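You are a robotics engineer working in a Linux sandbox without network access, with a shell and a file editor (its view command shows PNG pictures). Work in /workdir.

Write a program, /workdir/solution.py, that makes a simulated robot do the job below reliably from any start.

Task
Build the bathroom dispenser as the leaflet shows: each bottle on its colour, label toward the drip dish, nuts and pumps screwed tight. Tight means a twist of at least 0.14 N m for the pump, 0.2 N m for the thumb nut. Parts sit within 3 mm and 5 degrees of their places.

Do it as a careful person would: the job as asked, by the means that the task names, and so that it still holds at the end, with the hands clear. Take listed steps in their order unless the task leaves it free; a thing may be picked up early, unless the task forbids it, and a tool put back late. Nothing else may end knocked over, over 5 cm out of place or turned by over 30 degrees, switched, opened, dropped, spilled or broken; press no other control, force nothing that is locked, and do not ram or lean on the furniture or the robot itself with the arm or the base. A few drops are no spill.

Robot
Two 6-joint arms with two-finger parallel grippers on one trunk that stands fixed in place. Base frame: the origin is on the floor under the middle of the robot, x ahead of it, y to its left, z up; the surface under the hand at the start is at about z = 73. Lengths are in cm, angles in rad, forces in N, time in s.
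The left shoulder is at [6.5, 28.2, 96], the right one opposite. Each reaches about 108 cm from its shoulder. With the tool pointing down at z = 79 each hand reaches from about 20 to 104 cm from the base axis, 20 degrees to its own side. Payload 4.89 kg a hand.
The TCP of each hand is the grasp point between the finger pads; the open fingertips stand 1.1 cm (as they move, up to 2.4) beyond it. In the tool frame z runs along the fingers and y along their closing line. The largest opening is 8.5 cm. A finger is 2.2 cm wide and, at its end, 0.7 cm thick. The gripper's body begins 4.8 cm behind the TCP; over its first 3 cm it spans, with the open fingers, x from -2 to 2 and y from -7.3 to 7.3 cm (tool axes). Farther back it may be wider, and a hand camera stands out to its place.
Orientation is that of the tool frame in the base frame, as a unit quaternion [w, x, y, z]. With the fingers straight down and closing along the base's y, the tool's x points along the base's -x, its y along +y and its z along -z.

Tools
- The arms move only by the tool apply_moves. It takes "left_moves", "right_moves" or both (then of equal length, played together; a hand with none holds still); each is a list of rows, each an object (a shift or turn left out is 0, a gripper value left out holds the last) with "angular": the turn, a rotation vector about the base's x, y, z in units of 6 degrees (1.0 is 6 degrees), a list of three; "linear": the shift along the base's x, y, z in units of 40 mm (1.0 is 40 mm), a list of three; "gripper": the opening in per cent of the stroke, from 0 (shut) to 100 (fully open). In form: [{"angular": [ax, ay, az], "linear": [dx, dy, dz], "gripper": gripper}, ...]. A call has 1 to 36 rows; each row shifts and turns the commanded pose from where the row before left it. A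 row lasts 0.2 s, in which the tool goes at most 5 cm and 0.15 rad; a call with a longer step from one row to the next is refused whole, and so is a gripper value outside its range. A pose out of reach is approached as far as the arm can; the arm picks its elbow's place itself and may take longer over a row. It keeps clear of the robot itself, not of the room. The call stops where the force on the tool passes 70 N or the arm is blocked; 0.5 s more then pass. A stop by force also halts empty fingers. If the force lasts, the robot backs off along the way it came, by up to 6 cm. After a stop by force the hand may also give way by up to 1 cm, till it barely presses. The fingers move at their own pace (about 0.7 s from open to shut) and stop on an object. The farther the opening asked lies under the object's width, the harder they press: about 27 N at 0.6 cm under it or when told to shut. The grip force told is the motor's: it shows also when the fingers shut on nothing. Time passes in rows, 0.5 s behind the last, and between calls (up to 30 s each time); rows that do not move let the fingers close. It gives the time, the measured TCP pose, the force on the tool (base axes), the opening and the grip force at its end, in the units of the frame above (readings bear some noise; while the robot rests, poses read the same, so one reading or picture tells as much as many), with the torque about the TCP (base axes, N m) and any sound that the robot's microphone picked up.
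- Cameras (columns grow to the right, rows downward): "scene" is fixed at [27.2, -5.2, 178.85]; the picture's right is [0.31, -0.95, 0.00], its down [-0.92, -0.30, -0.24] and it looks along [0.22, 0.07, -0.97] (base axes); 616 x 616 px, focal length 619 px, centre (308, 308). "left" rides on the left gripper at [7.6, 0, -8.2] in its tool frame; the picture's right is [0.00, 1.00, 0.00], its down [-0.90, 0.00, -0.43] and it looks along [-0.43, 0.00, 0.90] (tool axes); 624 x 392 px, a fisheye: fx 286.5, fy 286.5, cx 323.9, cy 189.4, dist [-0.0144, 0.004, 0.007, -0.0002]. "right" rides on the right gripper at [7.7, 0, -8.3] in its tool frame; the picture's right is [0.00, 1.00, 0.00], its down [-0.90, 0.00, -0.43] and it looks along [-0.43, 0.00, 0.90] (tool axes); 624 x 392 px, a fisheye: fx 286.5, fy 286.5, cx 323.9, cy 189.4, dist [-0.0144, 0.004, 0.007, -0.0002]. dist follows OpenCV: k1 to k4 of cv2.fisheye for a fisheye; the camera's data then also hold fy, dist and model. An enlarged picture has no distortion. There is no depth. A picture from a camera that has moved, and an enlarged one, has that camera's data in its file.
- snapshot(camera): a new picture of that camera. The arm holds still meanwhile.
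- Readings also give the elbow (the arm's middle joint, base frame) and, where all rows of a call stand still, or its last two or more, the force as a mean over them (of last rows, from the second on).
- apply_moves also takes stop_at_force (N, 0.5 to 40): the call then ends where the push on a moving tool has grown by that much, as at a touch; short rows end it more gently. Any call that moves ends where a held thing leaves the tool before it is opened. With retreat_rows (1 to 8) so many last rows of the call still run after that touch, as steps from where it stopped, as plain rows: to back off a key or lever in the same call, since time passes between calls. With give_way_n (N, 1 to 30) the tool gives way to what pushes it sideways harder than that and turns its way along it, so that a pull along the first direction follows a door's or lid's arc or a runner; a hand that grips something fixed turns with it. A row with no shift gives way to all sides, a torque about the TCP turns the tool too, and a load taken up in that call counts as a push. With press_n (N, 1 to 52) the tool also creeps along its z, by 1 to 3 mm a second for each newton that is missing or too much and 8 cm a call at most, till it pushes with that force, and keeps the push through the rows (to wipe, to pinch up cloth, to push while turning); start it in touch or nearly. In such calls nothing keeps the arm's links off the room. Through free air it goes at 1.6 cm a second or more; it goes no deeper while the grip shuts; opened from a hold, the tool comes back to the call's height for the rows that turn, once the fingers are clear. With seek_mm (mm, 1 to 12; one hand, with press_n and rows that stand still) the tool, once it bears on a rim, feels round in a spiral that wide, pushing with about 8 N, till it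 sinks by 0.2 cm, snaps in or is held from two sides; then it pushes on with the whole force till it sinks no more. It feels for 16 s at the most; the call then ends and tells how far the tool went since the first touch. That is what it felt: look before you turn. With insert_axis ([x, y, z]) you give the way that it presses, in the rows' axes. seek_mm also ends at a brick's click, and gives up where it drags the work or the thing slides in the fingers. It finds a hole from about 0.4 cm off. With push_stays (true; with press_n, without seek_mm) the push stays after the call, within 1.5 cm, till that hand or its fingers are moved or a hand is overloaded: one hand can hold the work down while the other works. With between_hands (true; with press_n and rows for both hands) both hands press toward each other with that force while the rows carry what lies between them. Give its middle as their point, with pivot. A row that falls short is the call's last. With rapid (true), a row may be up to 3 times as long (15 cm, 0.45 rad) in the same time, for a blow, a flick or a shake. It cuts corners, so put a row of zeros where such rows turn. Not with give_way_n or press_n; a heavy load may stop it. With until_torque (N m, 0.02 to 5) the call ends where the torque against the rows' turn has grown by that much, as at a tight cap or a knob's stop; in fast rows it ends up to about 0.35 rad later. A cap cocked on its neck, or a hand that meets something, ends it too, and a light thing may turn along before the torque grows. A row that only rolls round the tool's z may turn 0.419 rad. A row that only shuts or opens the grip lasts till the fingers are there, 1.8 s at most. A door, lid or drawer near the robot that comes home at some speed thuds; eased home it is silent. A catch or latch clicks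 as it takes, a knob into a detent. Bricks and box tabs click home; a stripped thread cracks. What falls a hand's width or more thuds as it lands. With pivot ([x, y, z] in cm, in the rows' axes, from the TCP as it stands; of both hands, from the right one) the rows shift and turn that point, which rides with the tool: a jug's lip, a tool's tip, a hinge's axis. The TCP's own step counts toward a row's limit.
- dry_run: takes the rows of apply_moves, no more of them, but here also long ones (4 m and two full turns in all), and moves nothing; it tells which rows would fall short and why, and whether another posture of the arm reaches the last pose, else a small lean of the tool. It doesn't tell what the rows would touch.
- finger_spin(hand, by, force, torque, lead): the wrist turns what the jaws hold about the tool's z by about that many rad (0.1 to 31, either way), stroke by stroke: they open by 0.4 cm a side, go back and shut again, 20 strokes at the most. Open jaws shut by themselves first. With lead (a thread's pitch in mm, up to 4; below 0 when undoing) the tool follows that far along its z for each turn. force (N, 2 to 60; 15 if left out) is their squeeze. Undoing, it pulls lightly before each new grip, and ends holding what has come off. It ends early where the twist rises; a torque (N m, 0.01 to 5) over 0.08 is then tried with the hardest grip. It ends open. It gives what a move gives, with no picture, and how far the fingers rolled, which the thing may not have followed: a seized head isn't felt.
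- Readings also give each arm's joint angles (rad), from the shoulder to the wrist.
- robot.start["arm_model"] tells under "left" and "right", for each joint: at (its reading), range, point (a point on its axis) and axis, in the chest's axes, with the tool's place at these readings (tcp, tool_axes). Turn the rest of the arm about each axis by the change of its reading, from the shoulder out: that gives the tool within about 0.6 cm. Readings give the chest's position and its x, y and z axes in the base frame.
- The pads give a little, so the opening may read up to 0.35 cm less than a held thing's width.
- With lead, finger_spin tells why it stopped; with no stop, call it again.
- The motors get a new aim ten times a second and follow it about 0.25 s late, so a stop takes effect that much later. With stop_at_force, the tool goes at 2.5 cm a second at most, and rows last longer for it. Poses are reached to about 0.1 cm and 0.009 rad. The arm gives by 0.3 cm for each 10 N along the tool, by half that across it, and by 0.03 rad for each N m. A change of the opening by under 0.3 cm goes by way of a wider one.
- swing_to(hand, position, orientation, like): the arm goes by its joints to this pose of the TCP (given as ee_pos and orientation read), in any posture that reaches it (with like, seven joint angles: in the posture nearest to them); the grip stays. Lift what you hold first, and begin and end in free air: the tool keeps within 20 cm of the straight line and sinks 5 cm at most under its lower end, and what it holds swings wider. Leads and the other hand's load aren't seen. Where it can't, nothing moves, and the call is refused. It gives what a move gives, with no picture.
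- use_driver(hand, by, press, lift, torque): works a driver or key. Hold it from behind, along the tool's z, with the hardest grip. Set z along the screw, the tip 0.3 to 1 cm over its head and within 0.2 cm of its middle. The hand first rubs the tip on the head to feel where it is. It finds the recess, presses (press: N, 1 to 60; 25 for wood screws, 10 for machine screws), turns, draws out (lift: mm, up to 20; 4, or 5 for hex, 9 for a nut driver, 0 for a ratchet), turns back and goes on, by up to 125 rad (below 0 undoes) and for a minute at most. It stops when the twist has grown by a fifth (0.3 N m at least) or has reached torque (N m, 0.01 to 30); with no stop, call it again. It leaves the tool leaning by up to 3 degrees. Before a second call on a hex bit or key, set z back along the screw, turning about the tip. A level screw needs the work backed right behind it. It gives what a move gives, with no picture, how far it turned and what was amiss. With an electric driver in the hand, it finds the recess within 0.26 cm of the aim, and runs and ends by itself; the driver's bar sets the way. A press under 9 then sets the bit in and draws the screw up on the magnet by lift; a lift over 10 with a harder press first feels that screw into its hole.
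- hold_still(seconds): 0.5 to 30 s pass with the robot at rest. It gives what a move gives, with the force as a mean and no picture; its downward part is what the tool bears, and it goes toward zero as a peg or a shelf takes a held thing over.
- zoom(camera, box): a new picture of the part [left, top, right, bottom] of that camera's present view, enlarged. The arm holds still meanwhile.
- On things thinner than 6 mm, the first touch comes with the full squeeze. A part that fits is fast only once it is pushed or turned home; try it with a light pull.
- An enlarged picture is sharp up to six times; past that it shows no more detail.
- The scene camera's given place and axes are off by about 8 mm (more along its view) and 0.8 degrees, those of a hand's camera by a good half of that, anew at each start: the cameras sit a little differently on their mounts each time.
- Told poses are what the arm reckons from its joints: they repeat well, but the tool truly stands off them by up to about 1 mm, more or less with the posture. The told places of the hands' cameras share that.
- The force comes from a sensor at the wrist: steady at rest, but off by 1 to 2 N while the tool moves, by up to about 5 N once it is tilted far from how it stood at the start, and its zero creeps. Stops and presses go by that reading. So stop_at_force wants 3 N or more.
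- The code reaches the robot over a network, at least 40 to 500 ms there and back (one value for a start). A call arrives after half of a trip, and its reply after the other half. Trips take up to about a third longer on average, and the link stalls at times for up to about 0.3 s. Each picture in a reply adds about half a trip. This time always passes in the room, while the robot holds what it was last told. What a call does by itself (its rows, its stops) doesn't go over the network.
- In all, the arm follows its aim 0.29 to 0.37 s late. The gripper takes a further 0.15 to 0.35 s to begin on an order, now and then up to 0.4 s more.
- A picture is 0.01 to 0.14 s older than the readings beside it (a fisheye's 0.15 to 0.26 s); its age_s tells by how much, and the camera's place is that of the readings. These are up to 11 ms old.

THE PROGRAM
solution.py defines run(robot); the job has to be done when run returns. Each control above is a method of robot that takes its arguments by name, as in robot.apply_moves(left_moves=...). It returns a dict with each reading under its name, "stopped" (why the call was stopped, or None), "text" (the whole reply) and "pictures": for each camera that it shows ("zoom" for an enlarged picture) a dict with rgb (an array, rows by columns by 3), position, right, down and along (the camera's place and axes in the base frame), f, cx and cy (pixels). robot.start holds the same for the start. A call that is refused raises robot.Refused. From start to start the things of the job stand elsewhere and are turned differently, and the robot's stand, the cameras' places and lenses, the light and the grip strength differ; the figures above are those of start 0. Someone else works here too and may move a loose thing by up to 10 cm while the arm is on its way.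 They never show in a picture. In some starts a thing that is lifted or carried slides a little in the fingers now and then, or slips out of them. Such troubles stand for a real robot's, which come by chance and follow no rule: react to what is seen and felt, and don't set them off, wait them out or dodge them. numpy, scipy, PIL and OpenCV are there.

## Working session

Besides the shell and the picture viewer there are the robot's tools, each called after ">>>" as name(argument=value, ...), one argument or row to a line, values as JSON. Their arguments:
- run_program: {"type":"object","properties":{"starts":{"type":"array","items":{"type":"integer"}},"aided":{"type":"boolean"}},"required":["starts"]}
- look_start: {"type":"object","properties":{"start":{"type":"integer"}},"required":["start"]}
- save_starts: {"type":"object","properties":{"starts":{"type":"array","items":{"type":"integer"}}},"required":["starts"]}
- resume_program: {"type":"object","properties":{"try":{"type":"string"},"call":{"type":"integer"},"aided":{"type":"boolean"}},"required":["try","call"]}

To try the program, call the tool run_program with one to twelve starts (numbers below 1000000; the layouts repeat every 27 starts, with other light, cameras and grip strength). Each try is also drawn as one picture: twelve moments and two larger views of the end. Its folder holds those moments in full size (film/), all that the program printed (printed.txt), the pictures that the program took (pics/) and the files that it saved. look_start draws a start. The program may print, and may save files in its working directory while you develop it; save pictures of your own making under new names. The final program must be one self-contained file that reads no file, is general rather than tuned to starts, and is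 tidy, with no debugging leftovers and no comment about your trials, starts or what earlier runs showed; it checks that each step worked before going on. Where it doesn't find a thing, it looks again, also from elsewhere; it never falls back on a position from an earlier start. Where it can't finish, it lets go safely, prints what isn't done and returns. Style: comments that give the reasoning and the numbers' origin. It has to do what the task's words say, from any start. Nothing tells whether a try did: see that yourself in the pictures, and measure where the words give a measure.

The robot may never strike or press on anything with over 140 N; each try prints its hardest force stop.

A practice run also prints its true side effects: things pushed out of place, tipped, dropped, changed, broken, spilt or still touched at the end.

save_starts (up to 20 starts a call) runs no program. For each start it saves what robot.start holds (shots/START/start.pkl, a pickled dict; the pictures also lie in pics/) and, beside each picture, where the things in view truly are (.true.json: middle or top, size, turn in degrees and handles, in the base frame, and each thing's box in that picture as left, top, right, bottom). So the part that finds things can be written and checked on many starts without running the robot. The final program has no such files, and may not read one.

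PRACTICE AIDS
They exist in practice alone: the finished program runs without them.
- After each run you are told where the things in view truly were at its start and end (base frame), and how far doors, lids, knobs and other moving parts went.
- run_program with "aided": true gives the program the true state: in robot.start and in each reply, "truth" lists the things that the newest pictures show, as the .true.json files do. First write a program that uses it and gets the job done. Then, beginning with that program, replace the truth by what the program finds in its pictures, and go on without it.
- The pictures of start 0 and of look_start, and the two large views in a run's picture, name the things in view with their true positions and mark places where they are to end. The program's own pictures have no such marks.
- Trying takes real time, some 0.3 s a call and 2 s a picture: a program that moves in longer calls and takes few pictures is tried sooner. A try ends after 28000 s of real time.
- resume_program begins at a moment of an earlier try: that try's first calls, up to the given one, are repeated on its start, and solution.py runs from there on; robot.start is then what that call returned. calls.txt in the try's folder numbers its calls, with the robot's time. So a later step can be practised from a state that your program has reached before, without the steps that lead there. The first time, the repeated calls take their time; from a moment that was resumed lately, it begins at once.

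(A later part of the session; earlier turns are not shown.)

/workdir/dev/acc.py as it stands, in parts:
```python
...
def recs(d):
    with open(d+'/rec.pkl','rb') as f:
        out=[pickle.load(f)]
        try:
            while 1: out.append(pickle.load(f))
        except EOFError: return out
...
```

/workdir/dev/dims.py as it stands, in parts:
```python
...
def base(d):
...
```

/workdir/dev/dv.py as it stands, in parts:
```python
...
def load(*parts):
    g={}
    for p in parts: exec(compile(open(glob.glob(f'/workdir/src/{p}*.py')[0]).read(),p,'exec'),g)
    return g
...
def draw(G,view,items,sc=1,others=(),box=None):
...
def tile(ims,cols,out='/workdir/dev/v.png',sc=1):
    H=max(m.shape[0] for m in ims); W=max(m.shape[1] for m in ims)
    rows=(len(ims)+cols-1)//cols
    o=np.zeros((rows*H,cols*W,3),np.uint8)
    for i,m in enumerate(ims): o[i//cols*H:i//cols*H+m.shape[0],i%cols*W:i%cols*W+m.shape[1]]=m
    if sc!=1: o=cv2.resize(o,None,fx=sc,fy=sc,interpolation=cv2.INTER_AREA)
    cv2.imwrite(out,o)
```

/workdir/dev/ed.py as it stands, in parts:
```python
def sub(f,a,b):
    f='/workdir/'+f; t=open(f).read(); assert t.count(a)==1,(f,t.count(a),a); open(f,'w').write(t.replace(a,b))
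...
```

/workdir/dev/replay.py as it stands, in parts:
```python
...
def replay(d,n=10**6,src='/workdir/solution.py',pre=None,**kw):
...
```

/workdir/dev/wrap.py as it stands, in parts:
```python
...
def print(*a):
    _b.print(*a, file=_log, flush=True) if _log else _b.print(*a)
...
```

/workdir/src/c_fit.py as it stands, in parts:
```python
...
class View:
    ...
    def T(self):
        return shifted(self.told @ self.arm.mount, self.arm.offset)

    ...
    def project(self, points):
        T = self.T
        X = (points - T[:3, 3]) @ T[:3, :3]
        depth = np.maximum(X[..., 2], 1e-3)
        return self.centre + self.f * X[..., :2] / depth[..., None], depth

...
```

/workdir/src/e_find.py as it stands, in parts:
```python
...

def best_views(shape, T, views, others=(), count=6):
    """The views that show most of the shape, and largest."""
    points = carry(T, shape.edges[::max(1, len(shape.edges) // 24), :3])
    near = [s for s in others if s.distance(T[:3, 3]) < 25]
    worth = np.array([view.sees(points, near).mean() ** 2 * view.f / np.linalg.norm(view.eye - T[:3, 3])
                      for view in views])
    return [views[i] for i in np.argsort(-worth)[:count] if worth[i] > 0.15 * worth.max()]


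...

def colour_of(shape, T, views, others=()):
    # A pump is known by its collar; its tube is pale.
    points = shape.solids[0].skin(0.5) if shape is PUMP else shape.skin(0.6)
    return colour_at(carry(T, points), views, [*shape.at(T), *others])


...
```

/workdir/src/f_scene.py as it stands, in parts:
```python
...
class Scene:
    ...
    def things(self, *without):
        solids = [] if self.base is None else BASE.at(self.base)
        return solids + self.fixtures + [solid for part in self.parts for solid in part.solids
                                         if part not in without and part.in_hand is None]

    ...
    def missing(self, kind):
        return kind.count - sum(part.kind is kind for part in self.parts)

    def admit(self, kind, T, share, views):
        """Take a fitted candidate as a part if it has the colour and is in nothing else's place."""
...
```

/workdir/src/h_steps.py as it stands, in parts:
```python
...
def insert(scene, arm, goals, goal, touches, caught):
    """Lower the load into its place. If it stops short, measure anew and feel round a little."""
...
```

```bash
cd /workdir && cat src/i_screw.py src/z_run.py; cat dev/wrap.py dev/replay.py dev/ld.py dev/ev.sh dev/lg.sh dev/dv.py dev/ed.py dev/build.py dev/zs.py
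```

```text
# ----------------------------------------------------------------------------
# Screwing
# ----------------------------------------------------------------------------
# Both threads are right-handed. A nut (M8) runs 6 turns from where it rests on its post,
# a pump 1.5 turns from where it rests on its neck, at whatever angle it was put there.
NUT_LEAD, NUT_TURN = 0.125, 6 * 360
PUMP_LEAD, PUMP_TURN = 0.3, 545
EASE = 15.0  # a pump's thread takes hold as soon as it is seated, and lets go when turned back a little
# The task's 0.2 and 0.14 N m, plus the thread's own friction and the sensor's noise (0.03 each).
NUT_TORQUE, PUMP_TORQUE = 0.27, 0.23


def twist(arm, degrees, lead=0.0, step=15.0, **options):
    """Turn the load clockwise; return how far it went."""
    before = arm.roll_at(arm.tool)
    arm.roll(degrees, lead, step, **options)
    return arm.roll_at(arm.tool) - before


def held_down(arm):
    """Try the load with a light pull. If it comes up, it stays 0.8 cm higher."""
    start = arm.tool
    if arm.straight(raised(start, 0.8), CRAWL, stop_at_force=5) is None:
        return False
    arm.straight(start, CRAWL)
    return True


def start_nut(arm):
    """Turn a nut into its thread under a light push; tell whether it has caught."""
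    arm.roll(min(20 - arm.roll_at(arm.tool), 0))
    arm.roll(120, NUT_LEAD, 15, press_n=4)
    return held_down(arm)


def tighten(arm, zero, torque, step, most):
    """Turn on in small steps, since the wrist reads a torque well only at rest; return the highest."""
    peak = 0.0
    for _ in range(int(most / step)):
        if peak >= torque or arm.roll_at(arm.tool) > arm.ROLL_LIMIT - step:
            break
        arm.roll(step)
        peak = max(peak, arm.read("torque")[2] - zero)
    return peak


def grip_from_above(scene, arm, part, width, spins, rating):
    """Grip a part that stands on its thread, at the spin whose wrist roll is rated lowest.
    Return the torque that the wrist reads with nothing in the fingers."""
    # The fingertips stay 0.3 cm over the part's lower rim.
    options = np.array([upright(*part.T[:3, 3], yaw_of(part.T) + spin) @ pose((0.3 + fingertip(width)) * EZ, DOWN)
                        for spin in spins])
    ok, rolls, _ = arm.posture(options)
    if not ok.any():
        raise Trouble(f"the {part.kind.name} is out of reach from above")
    tool = options[np.where(ok, rating(rolls), np.inf).argmin()]
    above = backed(tool, HOVER)
    # Rolling is three times as fast in rows that do nothing else.
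    arm.travel(above @ upright(0, 0, 0, np.clip(arm.roll_at(arm.tool), -160, 160) - arm.roll_at(above)), width + 1.4)
    arm.roll(arm.roll_at(above) - arm.roll_at(arm.tool))
    if arm.straight(backed(tool, 5.5), 1.5) or arm.straight(tool, CREEP, stop_at_force=TOUCH):
        arm.straight(above, 1.5)
        raise Trouble(f"the fingers do not get round the {part.kind.name}")
    zero = arm.read("torque")[2]
    arm.grip(0)
    part.in_hand, part.width, arm.load = inverse(arm.tool) @ part.T, width, part
    if not holds(arm, width):
        release(scene, arm)
        raise Trouble(f"the fingers missed the {part.kind.name}")
    return zero


def screw_nut(scene, arm, nut):
    """Run a nut that has caught its thread down onto the bar, and prove it tight."""
    end = scene.base[2, 3] + BAR_Z + BAR_THICKNESS
    grip_from_above(scene, arm, nut, NUT_WIDTH, ROUND, lambda rolls: np.abs(rolls - 60))
    arm.load = nut.in_hand = None
    for _ in range(3):
        reply = arm.call("finger_spin", hand=arm.name, by=np.radians(NUT_TURN) * 0.6, force=15,
                         torque=NUT_TORQUE, lead=10 * NUT_LEAD)
        if reply["stopped"]:
            break
    nut.T = raised(nut.T, end - nut.T[2, 3])
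    arm.straight(backed(arm.tool, HOVER), 1.5)
    zero = grip_from_above(scene, arm, nut, NUT_WIDTH, ROUND, lambda rolls: np.abs(rolls - 60))
    torque = tighten(arm, zero, NUT_TORQUE, 1.5, 30)
    release(scene, arm)
    print(f"The nut holds {torque:.2f} N m.")
    # A weak grip slips on the knurl a little short of the aim.
    if torque < NUT_TORQUE - 0.04:
        raise Trouble("the nut is not tight")


def aim_spout(arm, roll):
    """Take a pump off its thread and seat it anew with the wrist at this roll, if it comes off."""
    seat = arm.tool
    for _ in range(3):
        arm.roll(-EASE, PUMP_LEAD)
        if not held_down(arm):
            arm.roll(roll - arm.roll_at(arm.tool))
            lower(arm, pose(seat[:3, 3], arm.tool[:3, :3]), ())
            return
    arm.roll(3 * EASE, PUMP_LEAD)


def screw_pump(scene, arm, pump):
    """Seat a pump so that its spout will end over the dish, and screw it tight."""
    if not arm.reaches(pose(pump.T[:3, 3] + (HOVER + 6) * EZ, DOWN)):
        arm = arm.other
        arm.other.park()
    # The spout has to pass between the fingers, within 25 degrees of their middle.
    spins = [side + off for side in (0, 180) for off in range(-25, 26, 5)]
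    ahead = wrap(yaw_of(pump.T) - yaw_of(scene.base) - PUMP_TURN + 180)

    def when_aimed(rolls):
        """The lowest roll that aims the spout: it leaves the most travel for screwing."""
        ends = wrap(rolls + ahead)
        return np.where((np.abs(ends) < arm.ROLL_LIMIT) & (rolls > 3 * EASE - arm.ROLL_LIMIT), ends, 999)

    zero = grip_from_above(scene, arm, pump, PUMP_WIDTH, spins, when_aimed)
    aim_spout(arm, np.clip(wrap(arm.roll_at(arm.tool) + ahead), -arm.ROLL_LIMIT, arm.ROLL_LIMIT))
    torque = turned = 0.0
    while torque < PUMP_TORQUE and turned < 2.5 * PUMP_TURN:
        if arm.roll_at(arm.tool) > arm.ROLL_LIMIT - 15:
            release(scene, arm, 1.4)
            zero = grip_from_above(scene, arm, pump, PUMP_WIDTH, spins, lambda rolls: rolls)
        # The torque begins to rise some 25 degrees before the thread's end.
        free = PUMP_TURN - 30 - turned
        wanted = min(arm.ROLL_LIMIT - 2 - arm.roll_at(arm.tool), free if free > -60 else 90)
        if wanted > 3:
            went = twist(arm, wanted, PUMP_LEAD, 12, until_torque=0.08)
            turned += went
            if went > wanted - 2:
                continue
        before = arm.roll_at(arm.tool)
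        torque = tighten(arm, zero, PUMP_TORQUE, 3.0, 45)
        turned += arm.roll_at(arm.tool) - before
    release(scene, arm, 1.4)
    print(f"The pump holds {torque:.2f} N m after {turned:.0f} degrees.")
    if torque < PUMP_TORQUE:
        raise Trouble("the pump does not get tight")


# ----------------------------------------------------------------------------
# The job, in the leaflet's order
# ----------------------------------------------------------------------------
def put_dish(scene):
    install(scene, "dish", seats_at(scene, DISH_X, 0, PLATE, (0, 180)), [0.7])


def put_bottles(scene):
    for pocket in (2, 1, 0):
        install(scene, "bottle", seats_at(scene, ROW_X, POCKET_Y[pocket], PLATE), [1.3], pocket)


def put_sleeves(scene):
    for y in POST_Y:
        install(scene, "sleeve", seats_at(scene, ROW_X, y, PLATE, ROUND), [POST_TOP - PLATE])


def put_bar(scene):
    install(scene, "bar", seats_at(scene, ROW_X, 0, BAR_Z, (0, 180)), [POST_TOP - BAR_Z, PLATE + NECK_TOP - BAR_Z])


def put_nuts(scene):
    for y in POST_Y:
        # A nut has to be turned at once to stay on its post, so the hand must stand upright.
        seats = seats_at(scene, ROW_X, y, BAR_Z + BAR_THICKNESS + NUT_LEAD * NUT_TURN / 360, ROUND, slant=8)
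        install(scene, "nut", seats, [0.35], caught=start_nut, fasten=screw_nut)


def put_pumps(scene):
    # From the left on: the pumps lie to the right, so the slanted hand comes in over bare necks.
    for y in POCKET_Y:
        seats = seats_at(scene, ROW_X, y, PLATE + NECK_TOP - NECK_OVERLAP, ROUND)
        install(scene, "pump", seats, [NECK_OVERLAP + TUBE_LENGTH, NECK_OVERLAP], fasten=screw_pump)


def clear_hands(scene):
    for arm in scene.arms:
        try:
            if arm.load is not None and arm.load.placed:
                release(scene, arm)
            elif arm.load is not None:
                persist(lay_down, scene, arm)
            arm.park()
        except (Trouble, Failure) as trouble:
            print(f"The {arm.name} hand is not clear, since {trouble}.")


def run(robot):
    scene = Scene(robot)
    steps = [("finding the parts", functools.partial(persist, Scene.survey)), ("the drip dish", put_dish),
             ("the bottles", put_bottles), ("the sleeves", put_sleeves), ("the lock bar", put_bar),
             ("the thumb nuts", put_nuts), ("the pumps", put_pumps)]
    try:
        while steps:
            steps[0][1](scene)
            steps.pop(0)
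        print("The dispenser is built.")
    except Failure as failure:
        print(f"Not done, since {failure}: {', '.join(name for name, _ in steps)}.")
    finally:
        clear_hands(scene)
# ---- dev wrapper: records replies, logs to a file, can replay a recorded try up to a call ----
import pickle as _pk, time as _t, os as _os, builtins as _b, traceback as _tb
REPLAY = globals().get('REPLAY')   # (folder, number of calls) or None
_log = None
def print(*a):
    _b.print(*a, file=_log, flush=True) if _log else _b.print(*a)
class _End(BaseException): pass
class _Rec:
    def __init__(s, robot):
        s.r = robot; s.Refused = robot.Refused; s.n = 0; s.old = []; s.t0 = _t.time(); s.truth = {}; s.clock = 0
        s.out = open('rec.pkl', 'wb'); s.start = robot.start
        if REPLAY:
            with open(REPLAY[0] + '/rec.pkl', 'rb') as f:
                s.start = _pk.load(f)
                try:
                    while len(s.old) < REPLAY[1]: s.old.append(_pk.load(f))
                except EOFError: pass
        _pk.dump(s.start, s.out); s.note(s.start)
    def note(s, r):
        if r.get('truth'): s.last_truth = r['truth']
        for t in r.get('truth', []): s.truth[(t['name'], tuple(np.round(np.array(t['centre']) / 2)))] = t
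    def __getattr__(s, name):
        def call(**k):
            if s.n < len(s.old):
                nm, k0, r = s.old[s.n]
                if nm != name: print('REPLAY DIVERGES at', s.n + 1, nm, name); raise _End()
                keep = r
                r = {**r, 'pictures': {c: {**p, 'rgb': cv2.imdecode(p['rgb'], 1)} for c, p in r.get('pictures', {}).items()}}
            else:
                r = getattr(s.r, name)(**k)
                keep = {**r, 'pictures': {c: {**p, 'rgb': cv2.imencode('.png', p['rgb'])[1]} for c, p in r.get('pictures', {}).items()}}
            s.n += 1; _pk.dump((name, k, keep), s.out); s.out.flush(); s.note(r); s.clock = r.get('clock', s.clock)
            if name != 'zoom':
                h = k.get('hand') or ('left' if 'left_moves' in k else 'right')
                o = {a: b for a, b in k.items() if not a.endswith('moves') and a != 'hand'}
                print(f"   [{s.n}] {s.clock:.0f}s/{_t.time()-s.t0:.0f}r {name[:6]} {h[0]} n{len(k.get(h+'_moves',[]))} {o or ''} p{r[h+'_ee_pos']} F{r[h+'_contact_force']} Tz{r[h+'_torque'][2]} op{r[h+'_opening']}/{r[h+'_grip_force']} {r['stopped'] or ''}",
                      *[l for l in r['text'].split('\n') if l and not l.startswith(('left', 'right', 'chest', 'clock', 'truth'))])
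            else: print(f"   [{s.n}] zoom {k['camera'][0]}")
            return r
        return call
_fit = fit
_names = {id(v): k for k, v in list(globals().items()) if isinstance(v, Shape)}
VERBOSE = globals().get('VERBOSE', 1)
def fit(shape, T, views, *a, **k):
    F, share = _fit(shape, T, views, *a, **k)
    if VERBOSE and shape not in (PUMP_BODY,) and (share > .3 or VERBOSE > 1 or len(views) < 3):
        print(f"      fit {_names.get(id(shape))} v{len(views)} s{share:.2f} {F[:3,3].round(2)} yaw {yaw_of(F):.1f} tilt {tilt_of(F):.1f} d {(F-T)[:3,3].round(2)} {gap(F,T)[1]:.1f}")
    return F, share
def _dump(sc, name):
    _pk.dump(dict(start=REC.start0, base=sc.base, table=sc.table, pocket_colours=sc.pocket_colours, bare=sc.bare,
        fixtures=[(s.T, s.half, s.is_round) for s in sc.fixtures], unseen=[(s.T, s.half, s.is_round) for s in sc.unseen],
        parts=[(p.kind.name, {k: v for k, v in vars(p).items() if k not in ('kind', 'shape', 'views')}) for p in sc.parts],
        arms=[(a.offset, a.mount, a.grey) for a in sc.arms]), open(name, 'wb'))
def _load(sc, name):
    d = _pk.load(open(name, 'rb')); now = sc.readings; REC.start0 = d['start']
    for k in ('base', 'table', 'pocket_colours', 'bare'): setattr(sc, k, d[k])
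    sc.fixtures, sc.unseen = [[Solid(*s) for s in d[k]] for k in ('fixtures', 'unseen')]
    for n, v in d['parts']: p = Part(KINDS[n], None, []); vars(p).update(v); sc.parts.append(p)
    for a, v in zip(sc.arms, d['arms']): a.offset, a.mount, a.grey = v
RESUME = globals().get('RESUME')   # a state file
_install, _survey, _init = install, Scene.survey, Scene.__init__
def install(scene, name, seats, *a, **k):
    if RESUME and any(p.placed and p.kind.name == name and np.linalg.norm((p.T - seats[0].T)[:2, 3]) < 1 for p in scene.parts): return
    _install(scene, name, seats, *a, **k)
    _state(scene, name)
def _state(scene, name): _dump(scene, f'state{REC.n + REC.n0}.pkl'); print('STATE', name, REC.n + REC.n0)
def _new_survey(sc):
    if RESUME: _load(sc, RESUME)
    else:
        _survey(sc); _dump(sc, f'state{REC.n}.pkl'); print('STATE survey', REC.n, {k.name: sc.missing(k) for k in KINDS.values() if sc.missing(k)})
Scene.survey = _new_survey
def _new_init(sc, robot):
    REC.start0 = {k: v for k, v in robot.start.items() if k != 'truth'}; REC.n0 = 0; now = robot.start
    if RESUME: robot.start = _pk.load(open(RESUME, 'rb'))['start']; REC.n0 = int(RESUME.split('state')[-1][:-4])
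    _init(sc, robot); robot.start = now
    if 'left_ee_pos' in now: sc.readings = now
    elif RESUME: sc.readings = robot.hold_still(seconds=0.5)
    globals()['SC'] = sc
Scene.__init__ = _new_init
_run = run
def _locked(f):
    def g(*a, **k):
        import fcntl, ctypes, gc
        with open(f'/tmp/lock{_os.getpid() % 2}', 'w') as l:
            fcntl.flock(l, fcntl.LOCK_EX); r = f(*a, **k); gc.collect(); ctypes.CDLL('libc.so.6').malloc_trim(0); return r
    return g
Scene.update = _locked(Scene.update)
def run(robot):
    global _log
    np.set_printoptions(precision=2, suppress=True, linewidth=200)
    _log = open('log.txt', 'w'); r = _Rec(robot); globals()['REC'] = r
    try: _run(r)
    except _End: pass
    except Exception: print(_tb.format_exc()); _b.print(_tb.format_exc()[-600:])
    _pk.dump(list(r.truth.values()), open('truth.pkl', 'wb'))
    import resource; _b.print(f'real {_t.time()-r.t0:.0f} cpu {_t.process_time():.0f} mem {resource.getrusage(0).ru_maxrss>>10}', *[l.strip()[:90] for l in open('log.txt') if l.startswith(('Not', 'The dispenser'))][-1:])
"""python3 dev/replay.py runs/NNN [calls] : run solution.py offline on the recorded replies (log in /tmp/replay/log.txt)"""
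import sys,os
def replay(d,n=10**6,src='/workdir/solution.py',pre=None,**kw):
    d=os.path.abspath(d); G={'REPLAY':(d,n),**kw}; cwd=os.getcwd()
    w=f'/tmp/replay/{os.path.basename(d)}'; os.makedirs(w,exist_ok=True); os.chdir(w)
    exec(compile(open(src).read(),src,'exec'),G); G['REPLAY']=(d,n)
    class Fake:
        start=None
        class Refused(Exception): pass
        def __getattr__(s,n): raise G['_End']()
    S=G['Scene']; init=S.__init__
    def keep(self,r): G['SC']=self; init(self,r)
    S.__init__=keep
    if pre: pre(G)
    G['run'](Fake()); os.chdir(cwd); G['_log']=None; return G
if __name__=='__main__': replay(sys.argv[1],*map(int,sys.argv[2:]))
import sys,pickle; sys.path.insert(0,'dev')
import numpy as np
G={}; exec(open('solution.py').read(),G)
def load(run,n):
    from acc import recs
    rs=recs(run); d=pickle.load(open(f'{run}/state{n}.pkl','rb'))
    class Rb: start=d['start']
    class REC: pass
    G['REC']=REC; sc=G['Scene'](Rb); G['_load'](sc,f'{run}/state{n}.pkl'); sc.readings=[r for _,_,r in rs[1:n+1] if 'left_ee_pos' in r][-1]
    return sc
#!/bin/bash
# dev/ev.sh run... : the events of runs, one line each
for r in "$@"; do echo "== $r"; grep -v "^   " /workdir/runs/$r/log.txt | cut -c1-110 | grep -v " sits " | tr '\n' '|' | sed 's/The //g; s/STATE /@/g; s/! Trying again, since /!/g; s/; lifting it to try again.//g; s/ did not go home//g; s/ degrees//g; s/ N m//g; s/ holds//g'; echo; done
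#!/bin/bash
# dev/lg.sh run from to : compact log between two call numbers
awk -v a=$2 -v b=$3 '{ if (match($0,/^   \[[0-9]+\]/)) n=substr($0,5,RLENGTH-5)+0 } n>=a && n<=b' /workdir/runs/$1/log.txt | grep -v zoom | sed "s/apply_ //; s/{.stop_at_force.: /S/; s/^ *//; s/, /,/g; s/  */ /g; s/stopped in row \([0-9]*\) (.* hand): the force on the tool changed.*/STOP\1/; s/\/[0-9]*r / /" | cut -c1-${4:-130}
import json,glob,os,sys,cv2,numpy as np
def load(*parts):
    g={}
    for p in parts: exec(compile(open(glob.glob(f'/workdir/src/{p}*.py')[0]).read(),p,'exec'),g)
    return g
def pic(path):
    d=json.load(open(path[:-4]+'.json')); d['rgb']=cv2.imread(path)[:,:,::-1].copy(); return d
def draw(G,view,items,sc=1,others=(),box=None):
    m=np.clip(np.exp(view.tone)-25,0,255).astype(np.uint8)[:,:,::-1].copy()
    if sc!=1: m=cv2.resize(m,None,fx=sc,fy=sc,interpolation=cv2.INTER_CUBIC)
    for sh,T in items:
        P,_=G['outline'](sh,T,view,others)
        if len(P):
            for u in view.project(P)[0]:
                u=(u+.5)*sc-.5
                cv2.circle(m,(int(round(u[0]*8)),int(round(u[1]*8))),6,(255,0,255),-1,cv2.LINE_AA,3)
    return m
def tile(ims,cols,out='/workdir/dev/v.png',sc=1):
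    H=max(m.shape[0] for m in ims); W=max(m.shape[1] for m in ims)
    rows=(len(ims)+cols-1)//cols
    o=np.zeros((rows*H,cols*W,3),np.uint8)
    for i,m in enumerate(ims): o[i//cols*H:i//cols*H+m.shape[0],i%cols*W:i%cols*W+m.shape[1]]=m
    if sc!=1: o=cv2.resize(o,None,fx=sc,fy=sc,interpolation=cv2.INTER_AREA)
    cv2.imwrite(out,o)
def sub(f,a,b):
    f='/workdir/'+f; t=open(f).read(); assert t.count(a)==1,(f,t.count(a),a); open(f,'w').write(t.replace(a,b))
def block(f,a,z,b):
    """replace from the text a up to (not including) the text z (None: the end)"""
    f='/workdir/'+f; t=open(f).read(); assert t.count(a)==1,(f,t.count(a),a); i=t.index(a); j=len(t) if z is None else t.index(z,i+1)
    open(f,'w').write(t[:i]+b+t[j:])
"""python3 dev/build.py [R=runs/NNN/stateN.pkl] [extra dev files...] : src/*.py (+extras) -> solution.py"""
import glob,sys
t=''.join(open(f).read() for f in sorted(glob.glob('/workdir/src/*.py')))
for f in sys.argv[1:]:
    t+='\n\n'+(f"RESUME = '/workdir/{f[2:]}'" if f.startswith('R=') else open('/workdir/dev/'+f).read())
compile(t,'solution.py','exec')
open('/workdir/solution.py','w').write(t); print(len(t.split('\n')),'lines')
import sys; sys.path.insert(0,'dev')
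from acc import *
import cv2
rs=recs(sys.argv[1]); ims=[cv2.imdecode(rs[int(i)][2]['pictures']['zoom']['rgb'],1)[...,::-1] for i in sys.argv[2:]]
ims=[cv2.resize(i,(416,416),interpolation=cv2.INTER_AREA) for i in ims]
cv2.imwrite('dev/v.png',np.hstack(ims))
```

```bash
cd /workdir && cat > dev/sv.py <<'EOF'
"""python3 dev/sv.py run... : replay the survey, compare with truth"""
import sys,pickle,json,glob,time; sys.path.insert(0,'dev')
import numpy as np
from replay import replay
np.set_printoptions(precision=2,suppress=True,linewidth=200)
def truth(run):
    n=int(run.split('start')[1])%27
    out={}
    for f in glob.glob(f'shots/{n}/pics/*.true.json')+glob.glob(f'shots/{n}/*.true.json'):
        d=json.load(open(f)); d=d if isinstance(d,list) else d.get('things',d)
        for t in d: out[(t['name'],tuple(np.round(t['centre'],0)))]=t
    return list(out.values())
def pre(G):
    S=G['Scene']; admit=S.admit
    def a(self,kind,T,share,views):
        if kind.name in WATCH:
            others=self.things(); c=G['colour_of'](kind.shape,T,views,others)
            n=len(self.parts); admit(self,kind,T,share,views)
            sys.stdout.write(f"  {kind.name} {T[:3,3]} yaw {G['yaw_of'](T):.0f} tilt {G['tilt_of'](T):.0f} s{share:.2f} v{len(views)} col {c} ov {G['overlaps'](kind.shape,T,others)} -> {len(self.parts)>n}\n")
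        else: admit(self,kind,T,share,views)
    S.admit=a
WATCH=('bottle',)
if __name__=='__main__':
  for run in sys.argv[1:]:
    n=min(int(f.split('state')[-1][:-4]) for f in glob.glob(f'runs/{run}/state*.pkl'))
    print('==',run,n); G=replay('runs/'+run,n,pre=pre); sc=G['SC']
    print(' pockets',np.array(sc.pocket_colours).tolist() and np.array(sc.pocket_colours).round(2).tolist())
    print(' truth',[(t['name'][:9],t['centre'][:2]) for t in truth(run) if 'bottle' in t['name']])
    print(' missing',{k.name:sc.missing(k) for k in G['KINDS'].values() if sc.missing(k)})
EOF
ls shots/3 shots/3/pics; head -c 600 shots/3/pics/*scene*.true.json; (python3 dev/sv.py 024_start3 024_start6 > /tmp/a.txt 2>&1 & python3 dev/sv.py 024_start10 024_start14 > /tmp/b.txt 2>&1; wait); cat /tmp/a.txt /tmp/b.txt
```

```text
shots/3:
pics
start.pkl

shots/3/pics:
000_left.json
000_left.png
000_left.true.json
000_right.json
000_right.png
000_right.true.json
000_scene.json
000_scene.png
000_scene.true.json
{"time_s": 0.0, "things": [{"name": "shampoo bottle", "centre": [75.3, 19.6, 79.4], "size": [4.6, 4.6, 12.8], "yaw": -142.0, "tilt": 0, "foot_top_z": [73.0, 85.8], "box": [299, 233, 326, 296]}, {"name": "conditioner bottle", "centre": [52.2, 28.0, 79.4], "size": [4.6, 4.6, 12.8], "yaw": 59.0, "tilt": 0, "foot_top_z": [73.0, 85.8], "box": [179, 252, 208, 317]}, {"name": "shower gel bottle", "centre": [49.8, 42.3, 79.4], "size": [4.6, 4.6, 12.8], "yaw": 7.0, "tilt": 0, "foot_top_z": [73.0, 85.8], "box": [131, 230, 168, 293]}, {"name": "teak sleeve", "centre": [65.0, -14.5, 79.0], "size": [1.8, 1== 024_start3 43
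  bottle [49.81 42.38 72.97] yaw 9 tilt 0 s0.57 v3 col [ 0.26 -0.28 -0.4 ] ov False -> True
  bottle [75.41 19.58 72.9 ] yaw 38 tilt 0 s0.54 v6 col [-0.31 -0.23 -0.48] ov False -> True
  bottle [52.33 28.09 72.95] yaw 57 tilt 0 s0.47 v6 col [ 0.03 -0.09 -0.11] ov False -> False
  bottle [48.69 51.98 72.94] yaw 5 tilt 0 s0.36 v1 col [ 0.01 -0.05 -0.05] ov False -> False
  bottle [ 66.37 -38.75  72.91] yaw -4 tilt 0 s0.15 v2 col [-0.03  0.13  0.06] ov False -> False
  bottle [ 68.78 -40.79  72.93] yaw 88 tilt 0 s0.14 v2 col [-0.03  0.15  0.07] ov False -> False
  bottle [56.85 10.04 75.23] yaw 136 tilt 90 s0.32 v6 col [-0.03  0.03 -0.64] ov False -> False
  bottle [57.04  7.3  75.23] yaw -174 tilt 90 s0.32 v6 col [-0.05  0.   -0.62] ov False -> False
  bottle [57.31  5.36 75.23] yaw 29 tilt 90 s0.32 v6 col [-0.05  0.   -0.56] ov True -> False
  bottle [47.41  5.86 75.2 ] yaw 143 tilt 90 s0.27 v6 col [ 0.09 -0.19 -0.31] ov False -> False
  bottle [ 63.21 -33.21  75.2 ] yaw -152 tilt 90 s0.27 v2 col [-0.03  0.13  0.  ] ov False -> False
  bottle [47.51  6.34 75.21] yaw -164 tilt 90 s0.26 v6 col [ 0.11 -0.2  -0.31] ov False -> False
real 30 cpu 30 mem 486
 pockets [[-0.4000000059604645, -0.30000001192092896, -0.44999998807907104], [0.05000000074505806, -0.15000000596046448, 0.029999999329447746], [0.38999998569488525, -0.5199999809265137, -0.4099999964237213]]
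 truth [('shampoo b', [75.3, 19.6]), ('condition', [52.2, 28.0]), ('shower ge', [49.8, 42.3])]
 missing {'bottle': 1}
== 024_start6 43
  bottle [71.05 30.05 72.73] yaw 8 tilt 0 s0.49 v4 col [-0.29 -0.22 -0.59] ov False -> True
  bottle [57.07 14.72 72.71] yaw 21 tilt 0 s0.40 v6 col [ 0.24 -0.21 -0.35] ov False -> False
  bottle [74.68 20.22 72.75] yaw 17 tilt 0 s0.36 v6 col [ 0.06 -0.15 -0.19] ov False -> False
  bottle [53.74 37.08 72.78] yaw 16 tilt 0 s0.35 v1 col [ 0.01 -0.02 -0.07] ov False -> False
  bottle [66.73 28.9  72.79] yaw 9 tilt 0 s0.23 v4 col [ 0.   -0.03 -0.13] ov False -> False
  bottle [ 50.6  -35.28  72.71] yaw -1 tilt 0 s0.16 v5 col [-0.05  0.16 -0.02] ov False -> False
  bottle [62.32 -4.87 74.98] yaw 100 tilt 90 s0.40 v6 col [-0.03  0.02 -0.63] ov False -> False
  bottle [52.21 -9.36 75.08] yaw -33 tilt 90 s0.31 v6 col [ 0.1  -0.23 -0.29] ov False -> False
  bottle [ 72.74 -14.91  74.98] yaw 11 tilt 90 s0.31 v6 col [-0.   -0.02 -0.55] ov False -> False
  bottle [ 79.98 -57.54  75.05] yaw -32 tilt 90 s0.26 v2 col [-0.04  0.16  0.12] ov False -> False
  bottle [52.47 -8.63 75.08] yaw -155 tilt 90 s0.25 v6 col [ 0.11 -0.19 -0.27] ov False -> False
  bottle [ 82.5  -57.86  75.05] yaw -21 tilt 90 s0.22 v2 col [-0.04  0.16  0.14] ov False -> False
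real 47 cpu 71 mem 598
 pockets [[-0.4000000059604645, -0.28999999165534973, -0.44999998807907104], [0.05000000074505806, -0.14000000059604645, 0.029999999329447746], [0.38999998569488525, -0.5, -0.4000000059604645]]
 truth [('shampoo b', [70.9, 30.3]), ('condition', [74.4, 20.7]), ('shower ge', [56.7, 14.7])]
 missing {'bottle': 2, 'sleeve': 1, 'pump': 1, 'nut': 1}
== 024_start10 43
  bottle [72.92  7.79 72.79] yaw 42 tilt 0 s0.50 v6 col [-0.26 -0.19 -0.5 ] ov False -> True
  bottle [49.88 15.42 72.93] yaw 3 tilt 0 s0.45 v6 col [ 0.04 -0.11 -0.13] ov False -> True
  bottle [57.27 19.33 72.87] yaw 24 tilt 0 s0.43 v6 col [ 0.27 -0.27 -0.4 ] ov False -> False
  bottle [48.77 42.27 72.9 ] yaw 15 tilt 0 s0.38 v1 col [ 0.   -0.03 -0.1 ] ov False -> False
  bottle [56.67 41.78 72.88] yaw 73 tilt 0 s0.22 v2 col [-0.    0.01 -0.27] ov False -> False
  bottle [ 66.12 -49.01  72.88] yaw 90 tilt 0 s0.13 v2 col [-0.02  0.12  0.09] ov False -> False
  bottle [57.32  0.01 75.11] yaw 93 tilt 90 s0.41 v6 col [-0.02  0.01 -0.65] ov False -> False
  bottle [57.27 -2.03 75.12] yaw 89 tilt 90 s0.38 v6 col [-0.   -0.02 -0.62] ov False -> False
  bottle [47.44 -3.59 75.14] yaw -140 tilt 90 s0.27 v6 col [ 0.1  -0.27 -0.28] ov False -> False
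  bottle [57.29 -2.65 75.17] yaw -88 tilt 90 s0.25 v6 col [-0.04 -0.03 -0.63] ov True -> False
  bottle [47.84 -4.08 75.11] yaw 96 tilt 90 s0.23 v6 col [ 0.07 -0.11 -0.27] ov False -> False
  bottle [ 63.19 -42.54  75.19] yaw -148 tilt 90 s0.19 v3 col [-0.03  0.14  0.04] ov False -> False
real 38 cpu 37 mem 473
 pockets [[-0.38999998569488525, -0.30000001192092896, -0.44999998807907104], [0.05000000074505806, -0.15000000596046448, 0.03999999910593033], [0.4000000059604645, -0.5299999713897705, -0.3799999952316284]]
 truth [('shampoo b', [72.8, 7.8]), ('condition', [49.8, 15.3]), ('shower ge', [57.2, 19.2])]
 missing {'bottle': 1, 'pump': 1}
== 024_start14 43
  bottle [55.85 15.42 72.91] yaw 66 tilt 0 s0.43 v6 col [ 0.03 -0.12 -0.2 ] ov False -> True
  bottle [55.41 30.04 72.77] yaw 12 tilt 0 s0.41 v6 col [ 0.25 -0.32 -0.5 ] ov False -> False
  bottle [52.54 22.9  72.82] yaw 2 tilt 0 s0.37 v5 col [-0.25 -0.2  -0.56] ov False -> False
  bottle [48.89 41.96 72.9 ] yaw 11 tilt 0 s0.37 v1 col [-0.   -0.03 -0.09] ov False -> False
  bottle [ 69.53 -50.89  72.9 ] yaw 89 tilt 0 s0.14 v2 col [-0.03  0.13  0.01] ov False -> False
  bottle [ 66.35 -49.14  72.9 ] yaw 3 tilt 0 s0.13 v2 col [-0.02  0.12  0.01] ov False -> False
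  bottle [57.37  0.07 75.09] yaw 100 tilt 90 s0.42 v6 col [-0.03  0.01 -0.67] ov False -> False
  bottle [56.99 -3.31 75.25] yaw 121 tilt 90 s0.35 v6 col [-0.06  0.02 -0.66] ov False -> False
  bottle [47.89 -4.45 75.13] yaw 92 tilt 90 s0.25 v6 col [ 0.09 -0.17 -0.21] ov False -> False
  bottle [47.4  -3.69 75.2 ] yaw -60 tilt 90 s0.24 v6 col [ 0.11 -0.31 -0.3 ] ov False -> False
  bottle [ 63.46 -43.37  75.15] yaw 85 tilt 90 s0.22 v2 col [-0.02  0.1  -0.04] ov False -> False
  bottle [ 63.38 -44.87  75.18] yaw 88 tilt 90 s0.18 v2 col [-0.02  0.12 -0.02] ov False -> False
real 48 cpu 81 mem 594
 pockets [[-0.4000000059604645, -0.30000001192092896, -0.44999998807907104], [0.05000000074505806, -0.15000000596046448, 0.019999999552965164], [0.4000000059604645, -0.5299999713897705, -0.4099999964237213]]
 truth [('shampoo b', [52.1, 22.9]), ('condition', [55.6, 15.5]), ('shower ge', [55.2, 29.8])]
 missing {'bottle': 2, 'pump': 1}
```

```bash
cd /workdir && cat > /tmp/t.py <<'EOF'
import sys; sys.path.insert(0,'dev')
from sv import *
import dv,cv2
G=replay('runs/024_start6',43); sc=G['SC']
print(sc.base[:3,3],G['yaw_of'](sc.base),[ (a.offset, a.mount[:3,3]) for a in sc.arms])
print([(t['name'],t['centre'],t['yaw']) for t in truth('024_start6')])
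print([(p.kind.name,p.T[:3,3]) for p in sc.parts])
B=G['BOTTLE']; ims=[]
Ts=[G['upright'](57.07,14.72,72.71,21),G['upright'](74.68,20.22,72.75,17)]
for T in Ts:
    vs=G['best_views'](B,T,sc.views,sc.things())
    for v in vs:
        m=dv.draw(G,v,[(B,T)],2,sc.things())
        u=(v.project(T[:3,3]+6*G['EZ'])[0]*2).astype(int); x,y=np.clip(u-170,0,1248-340)
        ims.append(m[y:y+340,x:x+340]); print(G['fit'](B,T,[v],(0,0,3,.3,.3,.05),None,sc.things())[1],end=' ')
dv.tile(ims,4)
EOF
python3 /tmp/t.py
```

```text
real 38 cpu 44 mem 491
[66.02 -9.08 72.78] -0.835466205670144 [(array([-0.02,  0.04, -0.03]), array([ 0.41, -0.34, -0.11])), (array([ 0.02, -0.04,  0.03]), array([-0.25,  0.37, -0.54]))]
[('shampoo bottle', [70.9, 30.3, 79.4], -172.0), ('conditioner bottle', [74.4, 20.7, 79.4], -72.0), ('shower gel bottle', [56.7, 14.7, 79.4], 23.0), ('teak sleeve', [70.0, -29.5, 79.0], 90.0), ('teak sleeve', [77.0, -29.5, 79.0], 90.0), ('drip dish', [71.6, 11.7, 73.9], -161.0), ('lock bar', [52.0, -9.0, 74.6], -90.0), ('thumb nut', [47.3, -31.1, 74.0], 5.0), ('thumb nut', [64.9, -32.1, 74.0], 33.0), ('pump', [53.8, -27.9, 75.1], 44.0), ('pump', [80.5, -14.1, 75.1], -106.0), ('pump', [83.2, -40.0, 75.1], 151.0), ('flask handle', [63.5, 38.8, 78.8], -90.0), ('steel lid', [53.0, 39.5, 75.3], -90.0), ('dispenser base', [66.0, -9.0, 80.2], -90.0), ('pour button', [52.5, 49.0, 74.1], -90.0)]
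[('leaflet', array([ 88.79, -11.68,  72.87])), ('rack', array([ 64.61, -39.57,  72.75])), ('bar', array([52.04, -8.86, 73.88])), ('bottle', array([71.05, 30.05, 72.73])), ('sleeve', array([ 69.67, -29.55,  73.67])), ('dish', array([71.9 , 11.49, 72.84])), ('pump', array([ 78.77, -12.81,  74.69])), ('pump', array([ 54.27, -29.99,  74.61])), ('nut', array([ 46.99, -30.87,  72.73]))]
      fit BOTTLE v1 s0.40 [57.06 14.69 72.72] yaw 21.5 tilt 0.0 d [-0.01 -0.03  0.01] 0.5
0.40347842726380245       fit BOTTLE v1 s0.24 [57.03 14.67 72.7 ] yaw 23.2 tilt 0.0 d [-0.04 -0.05 -0.01] 2.2
0.2383512717978559       fit BOTTLE v1 s0.67 [57.06 14.7  72.65] yaw 21.4 tilt 0.0 d [-0.01 -0.02 -0.06] 0.4
0.6652956704043519       fit BOTTLE v1 s0.46 [56.89 14.89 72.7 ] yaw 21.8 tilt 0.0 d [-0.18  0.17 -0.01] 0.8
0.4638037261491208       fit BOTTLE v1 s0.83 [57.04 14.9  72.7 ] yaw 19.9 tilt 0.0 d [-0.03  0.18 -0.01] 1.1
0.8264842954684408       fit BOTTLE v1 s0.67 [57.06 14.83 72.69] yaw 21.0 tilt 0.0 d [-0.01  0.11 -0.02] 0.0
0.6681876940358722       fit BOTTLE v1 s0.50 [74.48 20.21 72.74] yaw 18.4 tilt 0.0 d [-0.2  -0.01 -0.01] 1.4
0.5030739516983157       fit BOTTLE v1 s0.37 [74.69 20.34 72.74] yaw 18.3 tilt 0.0 d [ 0.01  0.12 -0.01] 1.3
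0.36943681314873994       fit BOTTLE v1 s0.63 [74.29 20.3  72.73] yaw 17.1 tilt 0.0 d [-0.39  0.08 -0.02] 0.1
0.6255526191487617       fit BOTTLE v1 s0.54 [74.79 20.2  72.76] yaw 20.2 tilt 0.0 d [ 0.11 -0.02  0.01] 3.2
0.5412435021195877       fit BOTTLE v1 s0.75 [74.61 19.96 72.74] yaw 17.5 tilt 0.0 d [-0.07 -0.26 -0.01] 0.5
0.7455005664010712       fit BOTTLE v1 s0.74 [74.59 20.   72.74] yaw 17.0 tilt 0.0 d [-0.09 -0.22 -0.01] 0.0
0.7368092177417647 
```

View /workdir/dev/v.png

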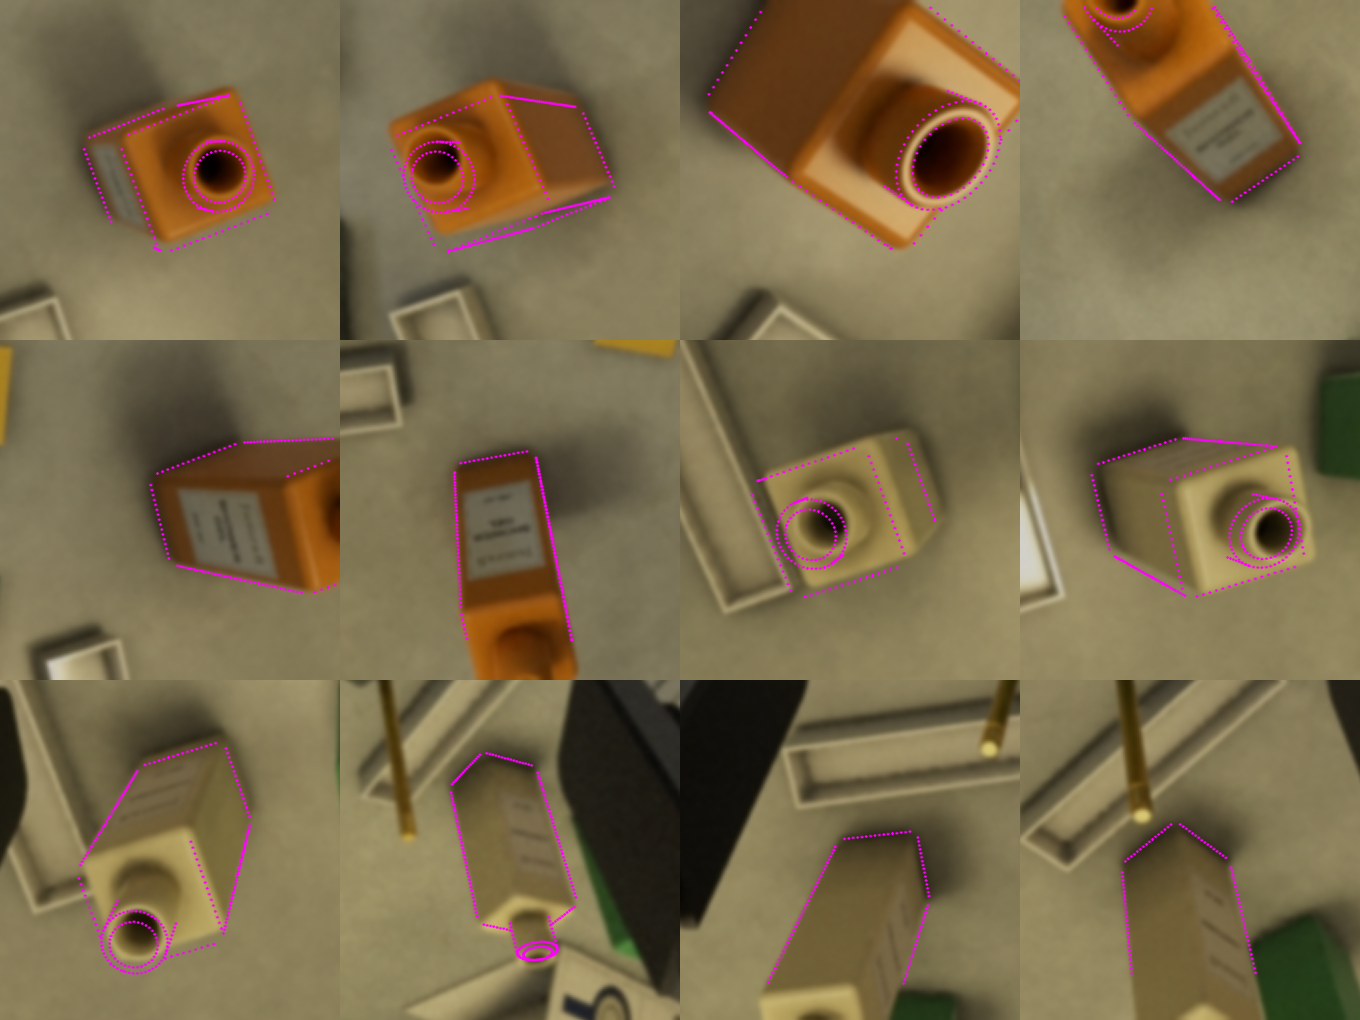

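```bash
cd /workdir && cat > /tmp/t.py <<'EOF'
import sys; sys.path.insert(0,'dev')
from sv import *
from ld import G
for run in sorted(glob.glob('runs/02[24]_*')):
    n=min(int(f.split('state')[-1][:-4]) for f in glob.glob(f'{run}/state*.pkl'))
    d=pickle.load(open(f'{run}/state{n}.pkl','rb'))
    tr=truth(run); b=[t for t in tr if 'base' in t['name']][0]
    err=[]
    for k,v in d['parts']:
        if k in('sleeve','nut','bottle','dish'):
            p=v['T'][:2,3]; q=min((np.array(t['centre'][:2]) for t in tr),key=lambda q:np.linalg.norm(q-p)); err.append(np.linalg.norm(p-q))
    print(run[5:],'dbase',d['base'][:3,3]-np.r_[b['centre'][:2],73],'yaw %.2f'%(G['yaw_of'](d['base'])-b['yaw']-90),'err',np.array(err),[np.r_[np.degrees(G['rotvec'](a[1][:3,:3])),a[1][:3,3]] for a in d['arms']])
EOF
python3 /tmp/t.py; grep -n "BASE" runs/024_start6/log.txt | head -40 | cut -c1-130 | tail -32
```

```text
022_start0 dbase [-0.04 -0.01 -0.16] yaw -0.31 err [0.09 0.1  0.09 0.17 0.06 0.08 0.16 0.23] [array([-0.7 , -0.36,  0.44,  0.32, -0.02, -1.1 ]), array([ 0.13,  0.25,  0.51,  0.33, -0.21, -0.91])]
022_start1 dbase [ 0.   -0.02  0.04] yaw 0.17 err [0.02 0.1  0.03 0.01 0.02 0.05 0.09 0.11] [array([-0.05, -0.42,  0.04,  0.43, -0.17, -0.04]), array([-0.45, -0.06,  0.21, -0.22, -0.44, -0.01])]
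022_start5 dbase [-0.06 -0.07 -0.05] yaw -0.25 err [0.14 0.12 0.07 0.16 0.16 0.09 0.21 0.19] [array([-0.09, -0.36,  0.04, -0.74,  0.45,  0.38]), array([-0.15,  0.13,  0.26,  0.06, -0.33, -0.04])]
022_start8 dbase [ 0.06 -0.   -0.02] yaw -0.24 err [0.11 0.19 0.07 0.07 0.1  0.08 0.09 0.11] [array([-0.52,  0.21,  0.18, -0.2 , -0.14, -0.91]), array([-0.1 , -0.19,  0.17, -0.11, -0.26, -0.71])]
024_start10 dbase [ 0.    0.08 -0.1 ] yaw -0.38 err [0.12 0.14 0.21 0.12 0.08 0.25 0.2 ] [array([-0.54, -0.67,  0.3 ,  0.34, -0.13,  0.31]), array([-0.22, -0.12,  0.47, -0.5 ,  0.09, -0.03])]
7:      fit BASE v1 s0.60 [65.92 -9.32 72.85] yaw -0.1 tilt 0.0 d [ 0.12 -0.32 -0.15] 0.1
8:      fit BASE v1 s0.35 [59.89 -8.12 74.37] yaw -0.3 tilt 0.0 d [-0.31 -0.12  1.37] 1.3
47:      fit BASE v1 s0.69 [65.81 -9.37 72.86] yaw -0.3 tilt 0.1 d [-0.11 -0.05 -0.14] 0.2
48:      fit BASE v1 s0.63 [66.06 -9.49 72.85] yaw -0.2 tilt 0.3 d [ 0.14 -0.17 -0.15] 0.3
49:      fit BASE v1 s0.62 [66.25 -9.3  72.81] yaw -0.3 tilt 0.3 d [ 0.33  0.03 -0.19] 0.4
50:      fit BASE v1 s0.65 [66.4  -8.98 72.71] yaw -0.3 tilt 0.2 d [ 0.48  0.34 -0.29] 0.3
51:      fit BASE v1 s0.63 [66.21 -8.87 72.79] yaw -0.3 tilt 0.4 d [ 0.29  0.46 -0.21] 0.5
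52:      fit BASE v1 s0.55 [66.   -9.19 71.98] yaw -0.4 tilt 0.5 d [ 0.08  0.13 -1.02] 0.6
53:      fit BASE v1 s0.60 [66.29 -8.92 71.68] yaw -0.4 tilt 0.7 d [ 0.37  0.4  -1.32] 0.7
54:      fit BASE v1 s0.56 [65.61 -9.02 72.25] yaw -0.4 tilt 0.3 d [-0.3   0.3  -0.75] 0.4
55:      fit BASE v1 s0.55 [65.88 -8.85 72.12] yaw -0.5 tilt 0.6 d [-0.04  0.47 -0.88] 0.7
56:      fit BASE v1 s0.58 [65.98 -8.67 72.28] yaw -0.1 tilt 1.9 d [ 0.06  0.65 -0.72] 1.9
57:      fit BASE v1 s0.69 [66.03 -9.07 72.82] yaw -0.7 tilt 0.1 d [0.02 0.01 0.05] 0.1
58:      fit BASE v1 s0.63 [65.98 -9.12 72.77] yaw -0.6 tilt 0.2 d [-0.03 -0.04 -0.  ] 0.2
59:      fit BASE v1 s0.62 [65.98 -9.05 72.82] yaw -0.7 tilt 0.2 d [-0.03  0.03  0.04] 0.2
60:      fit BASE v1 s0.65 [66.04 -9.05 72.7 ] yaw -0.8 tilt 0.1 d [ 0.03  0.03 -0.07] 0.1
61:      fit BASE v1 s0.63 [66.02 -9.1  72.83] yaw -0.8 tilt 0.2 d [ 0.   -0.02  0.05] 0.2
62:      fit BASE v1 s0.56 [66.02 -9.09 72.72] yaw -0.8 tilt 0.2 d [ 0.01 -0.   -0.05] 0.2
63:      fit BASE v1 s0.59 [66.26 -8.93 72.43] yaw -0.6 tilt 0.5 d [ 0.24  0.15 -0.34] 0.5
64:      fit BASE v1 s0.56 [66.03 -9.04 72.9 ] yaw -0.9 tilt 0.1 d [0.01 0.04 0.12] 0.2
65:      fit BASE v1 s0.55 [66.03 -9.07 72.82] yaw -0.8 tilt 0.2 d [0.01 0.01 0.05] 0.3
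66:      fit BASE v1 s0.57 [66.01 -9.08 72.77] yaw -0.8 tilt 0.0 d [-0.01  0.01 -0.  ] 0.1
67:      fit BASE v1 s0.69 [66.04 -9.07 72.83] yaw -0.8 tilt 0.1 d [0.02 0.01 0.05] 0.1
68:      fit BASE v1 s0.63 [66.   -9.12 72.76] yaw -0.7 tilt 0.2 d [-0.02 -0.04 -0.02] 0.2
69:      fit BASE v1 s0.62 [65.99 -9.05 72.83] yaw -0.8 tilt 0.1 d [-0.03  0.03  0.05] 0.1
70:      fit BASE v1 s0.65 [66.05 -9.05 72.71] yaw -0.9 tilt 0.1 d [ 0.03  0.03 -0.07] 0.1
71:      fit BASE v1 s0.64 [66.02 -9.1  72.83] yaw -0.9 tilt 0.2 d [ 0.   -0.02  0.05] 0.2
72:      fit BASE v1 s0.55 [66.01 -9.08 72.74] yaw -0.9 tilt 0.2 d [-0.01 -0.   -0.04] 0.2
73:      fit BASE v1 s0.59 [66.25 -8.93 72.43] yaw -0.6 tilt 0.4 d [ 0.23  0.15 -0.35] 0.5
74:      fit BASE v1 s0.56 [66.03 -9.05 72.9 ] yaw -0.9 tilt 0.2 d [0.01 0.03 0.12] 0.2
75:      fit BASE v1 s0.55 [66.02 -9.08 72.82] yaw -0.9 tilt 0.2 d [0.   0.   0.05] 0.2
76:      fit BASE v1 s0.56 [66.   -9.08 72.77] yaw -0.9 tilt 0.0 d [-0.03  0.   -0.01] 0.1Traceback (most recent call last):
  File "/tmp/t.py", line 7, in <module>
    tr=truth(run); b=[t for t in tr if 'base' in t['name']][0]
                     ~~~~~~~~~~~~~~~~~~~~~~~~~~~~~~~~~~~~~~^^^
IndexError: list index out of range
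```

```bash
cd /workdir && cat > /tmp/e.py <<'EOF'
import sys; sys.path.insert(0,'dev')
from ed import *
sub('dev/sv.py',"    return list(out.values())","""    try:
        import acc
        for r in acc.recs('runs/'+run.split('/')[-1],44)[1:]:
            for t in r[2].get('truth',[]): out.setdefault((t['name'],tuple(np.round(t['centre'],0))),t)
    except Exception as e: print(e)
    return list(out.values())""")
EOF
python3 /tmp/e.py; cat dev/acc.py | head -20
```

```text
import pickle,sys,numpy as np
from scipy.spatial.transform import Rotation as R
np.set_printoptions(precision=2,suppress=True,linewidth=200,sign=' ')
def recs(d):
    with open(d+'/rec.pkl','rb') as f:
        out=[pickle.load(f)]
        try:
            while 1: out.append(pickle.load(f))
        except EOFError: return out
if __name__=='__main__':
    rs=recs(sys.argv[1]); prev=rs[0]; h=sys.argv[2]; cum=np.zeros(6)
    q=lambda r:R.from_quat(np.roll(r[h+'_orientation'],-1))
    for i,(n,k,r) in enumerate(rs[1:]):
        if n=='apply_moves' and h+'_moves' in k:
            d=sum(np.array(m.get('linear',[0,0,0]),float) for m in k[h+'_moves'])*4
            Q=q(prev)
            for m in k[h+'_moves']: Q=R.from_rotvec(np.radians(6)*np.array(m.get('angular',[0,0,0]),float))*Q
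            e=np.r_[np.array(r[h+'_ee_pos'])-prev[h+'_ee_pos']-d,np.degrees((q(r)*Q.inv()).as_rotvec())]
            cum+=e*(not r['stopped'])
            print(i+1,len(k[h+'_moves']),'d',d,'e',e,'cum',cum,'S' if r['stopped'] else '')
```

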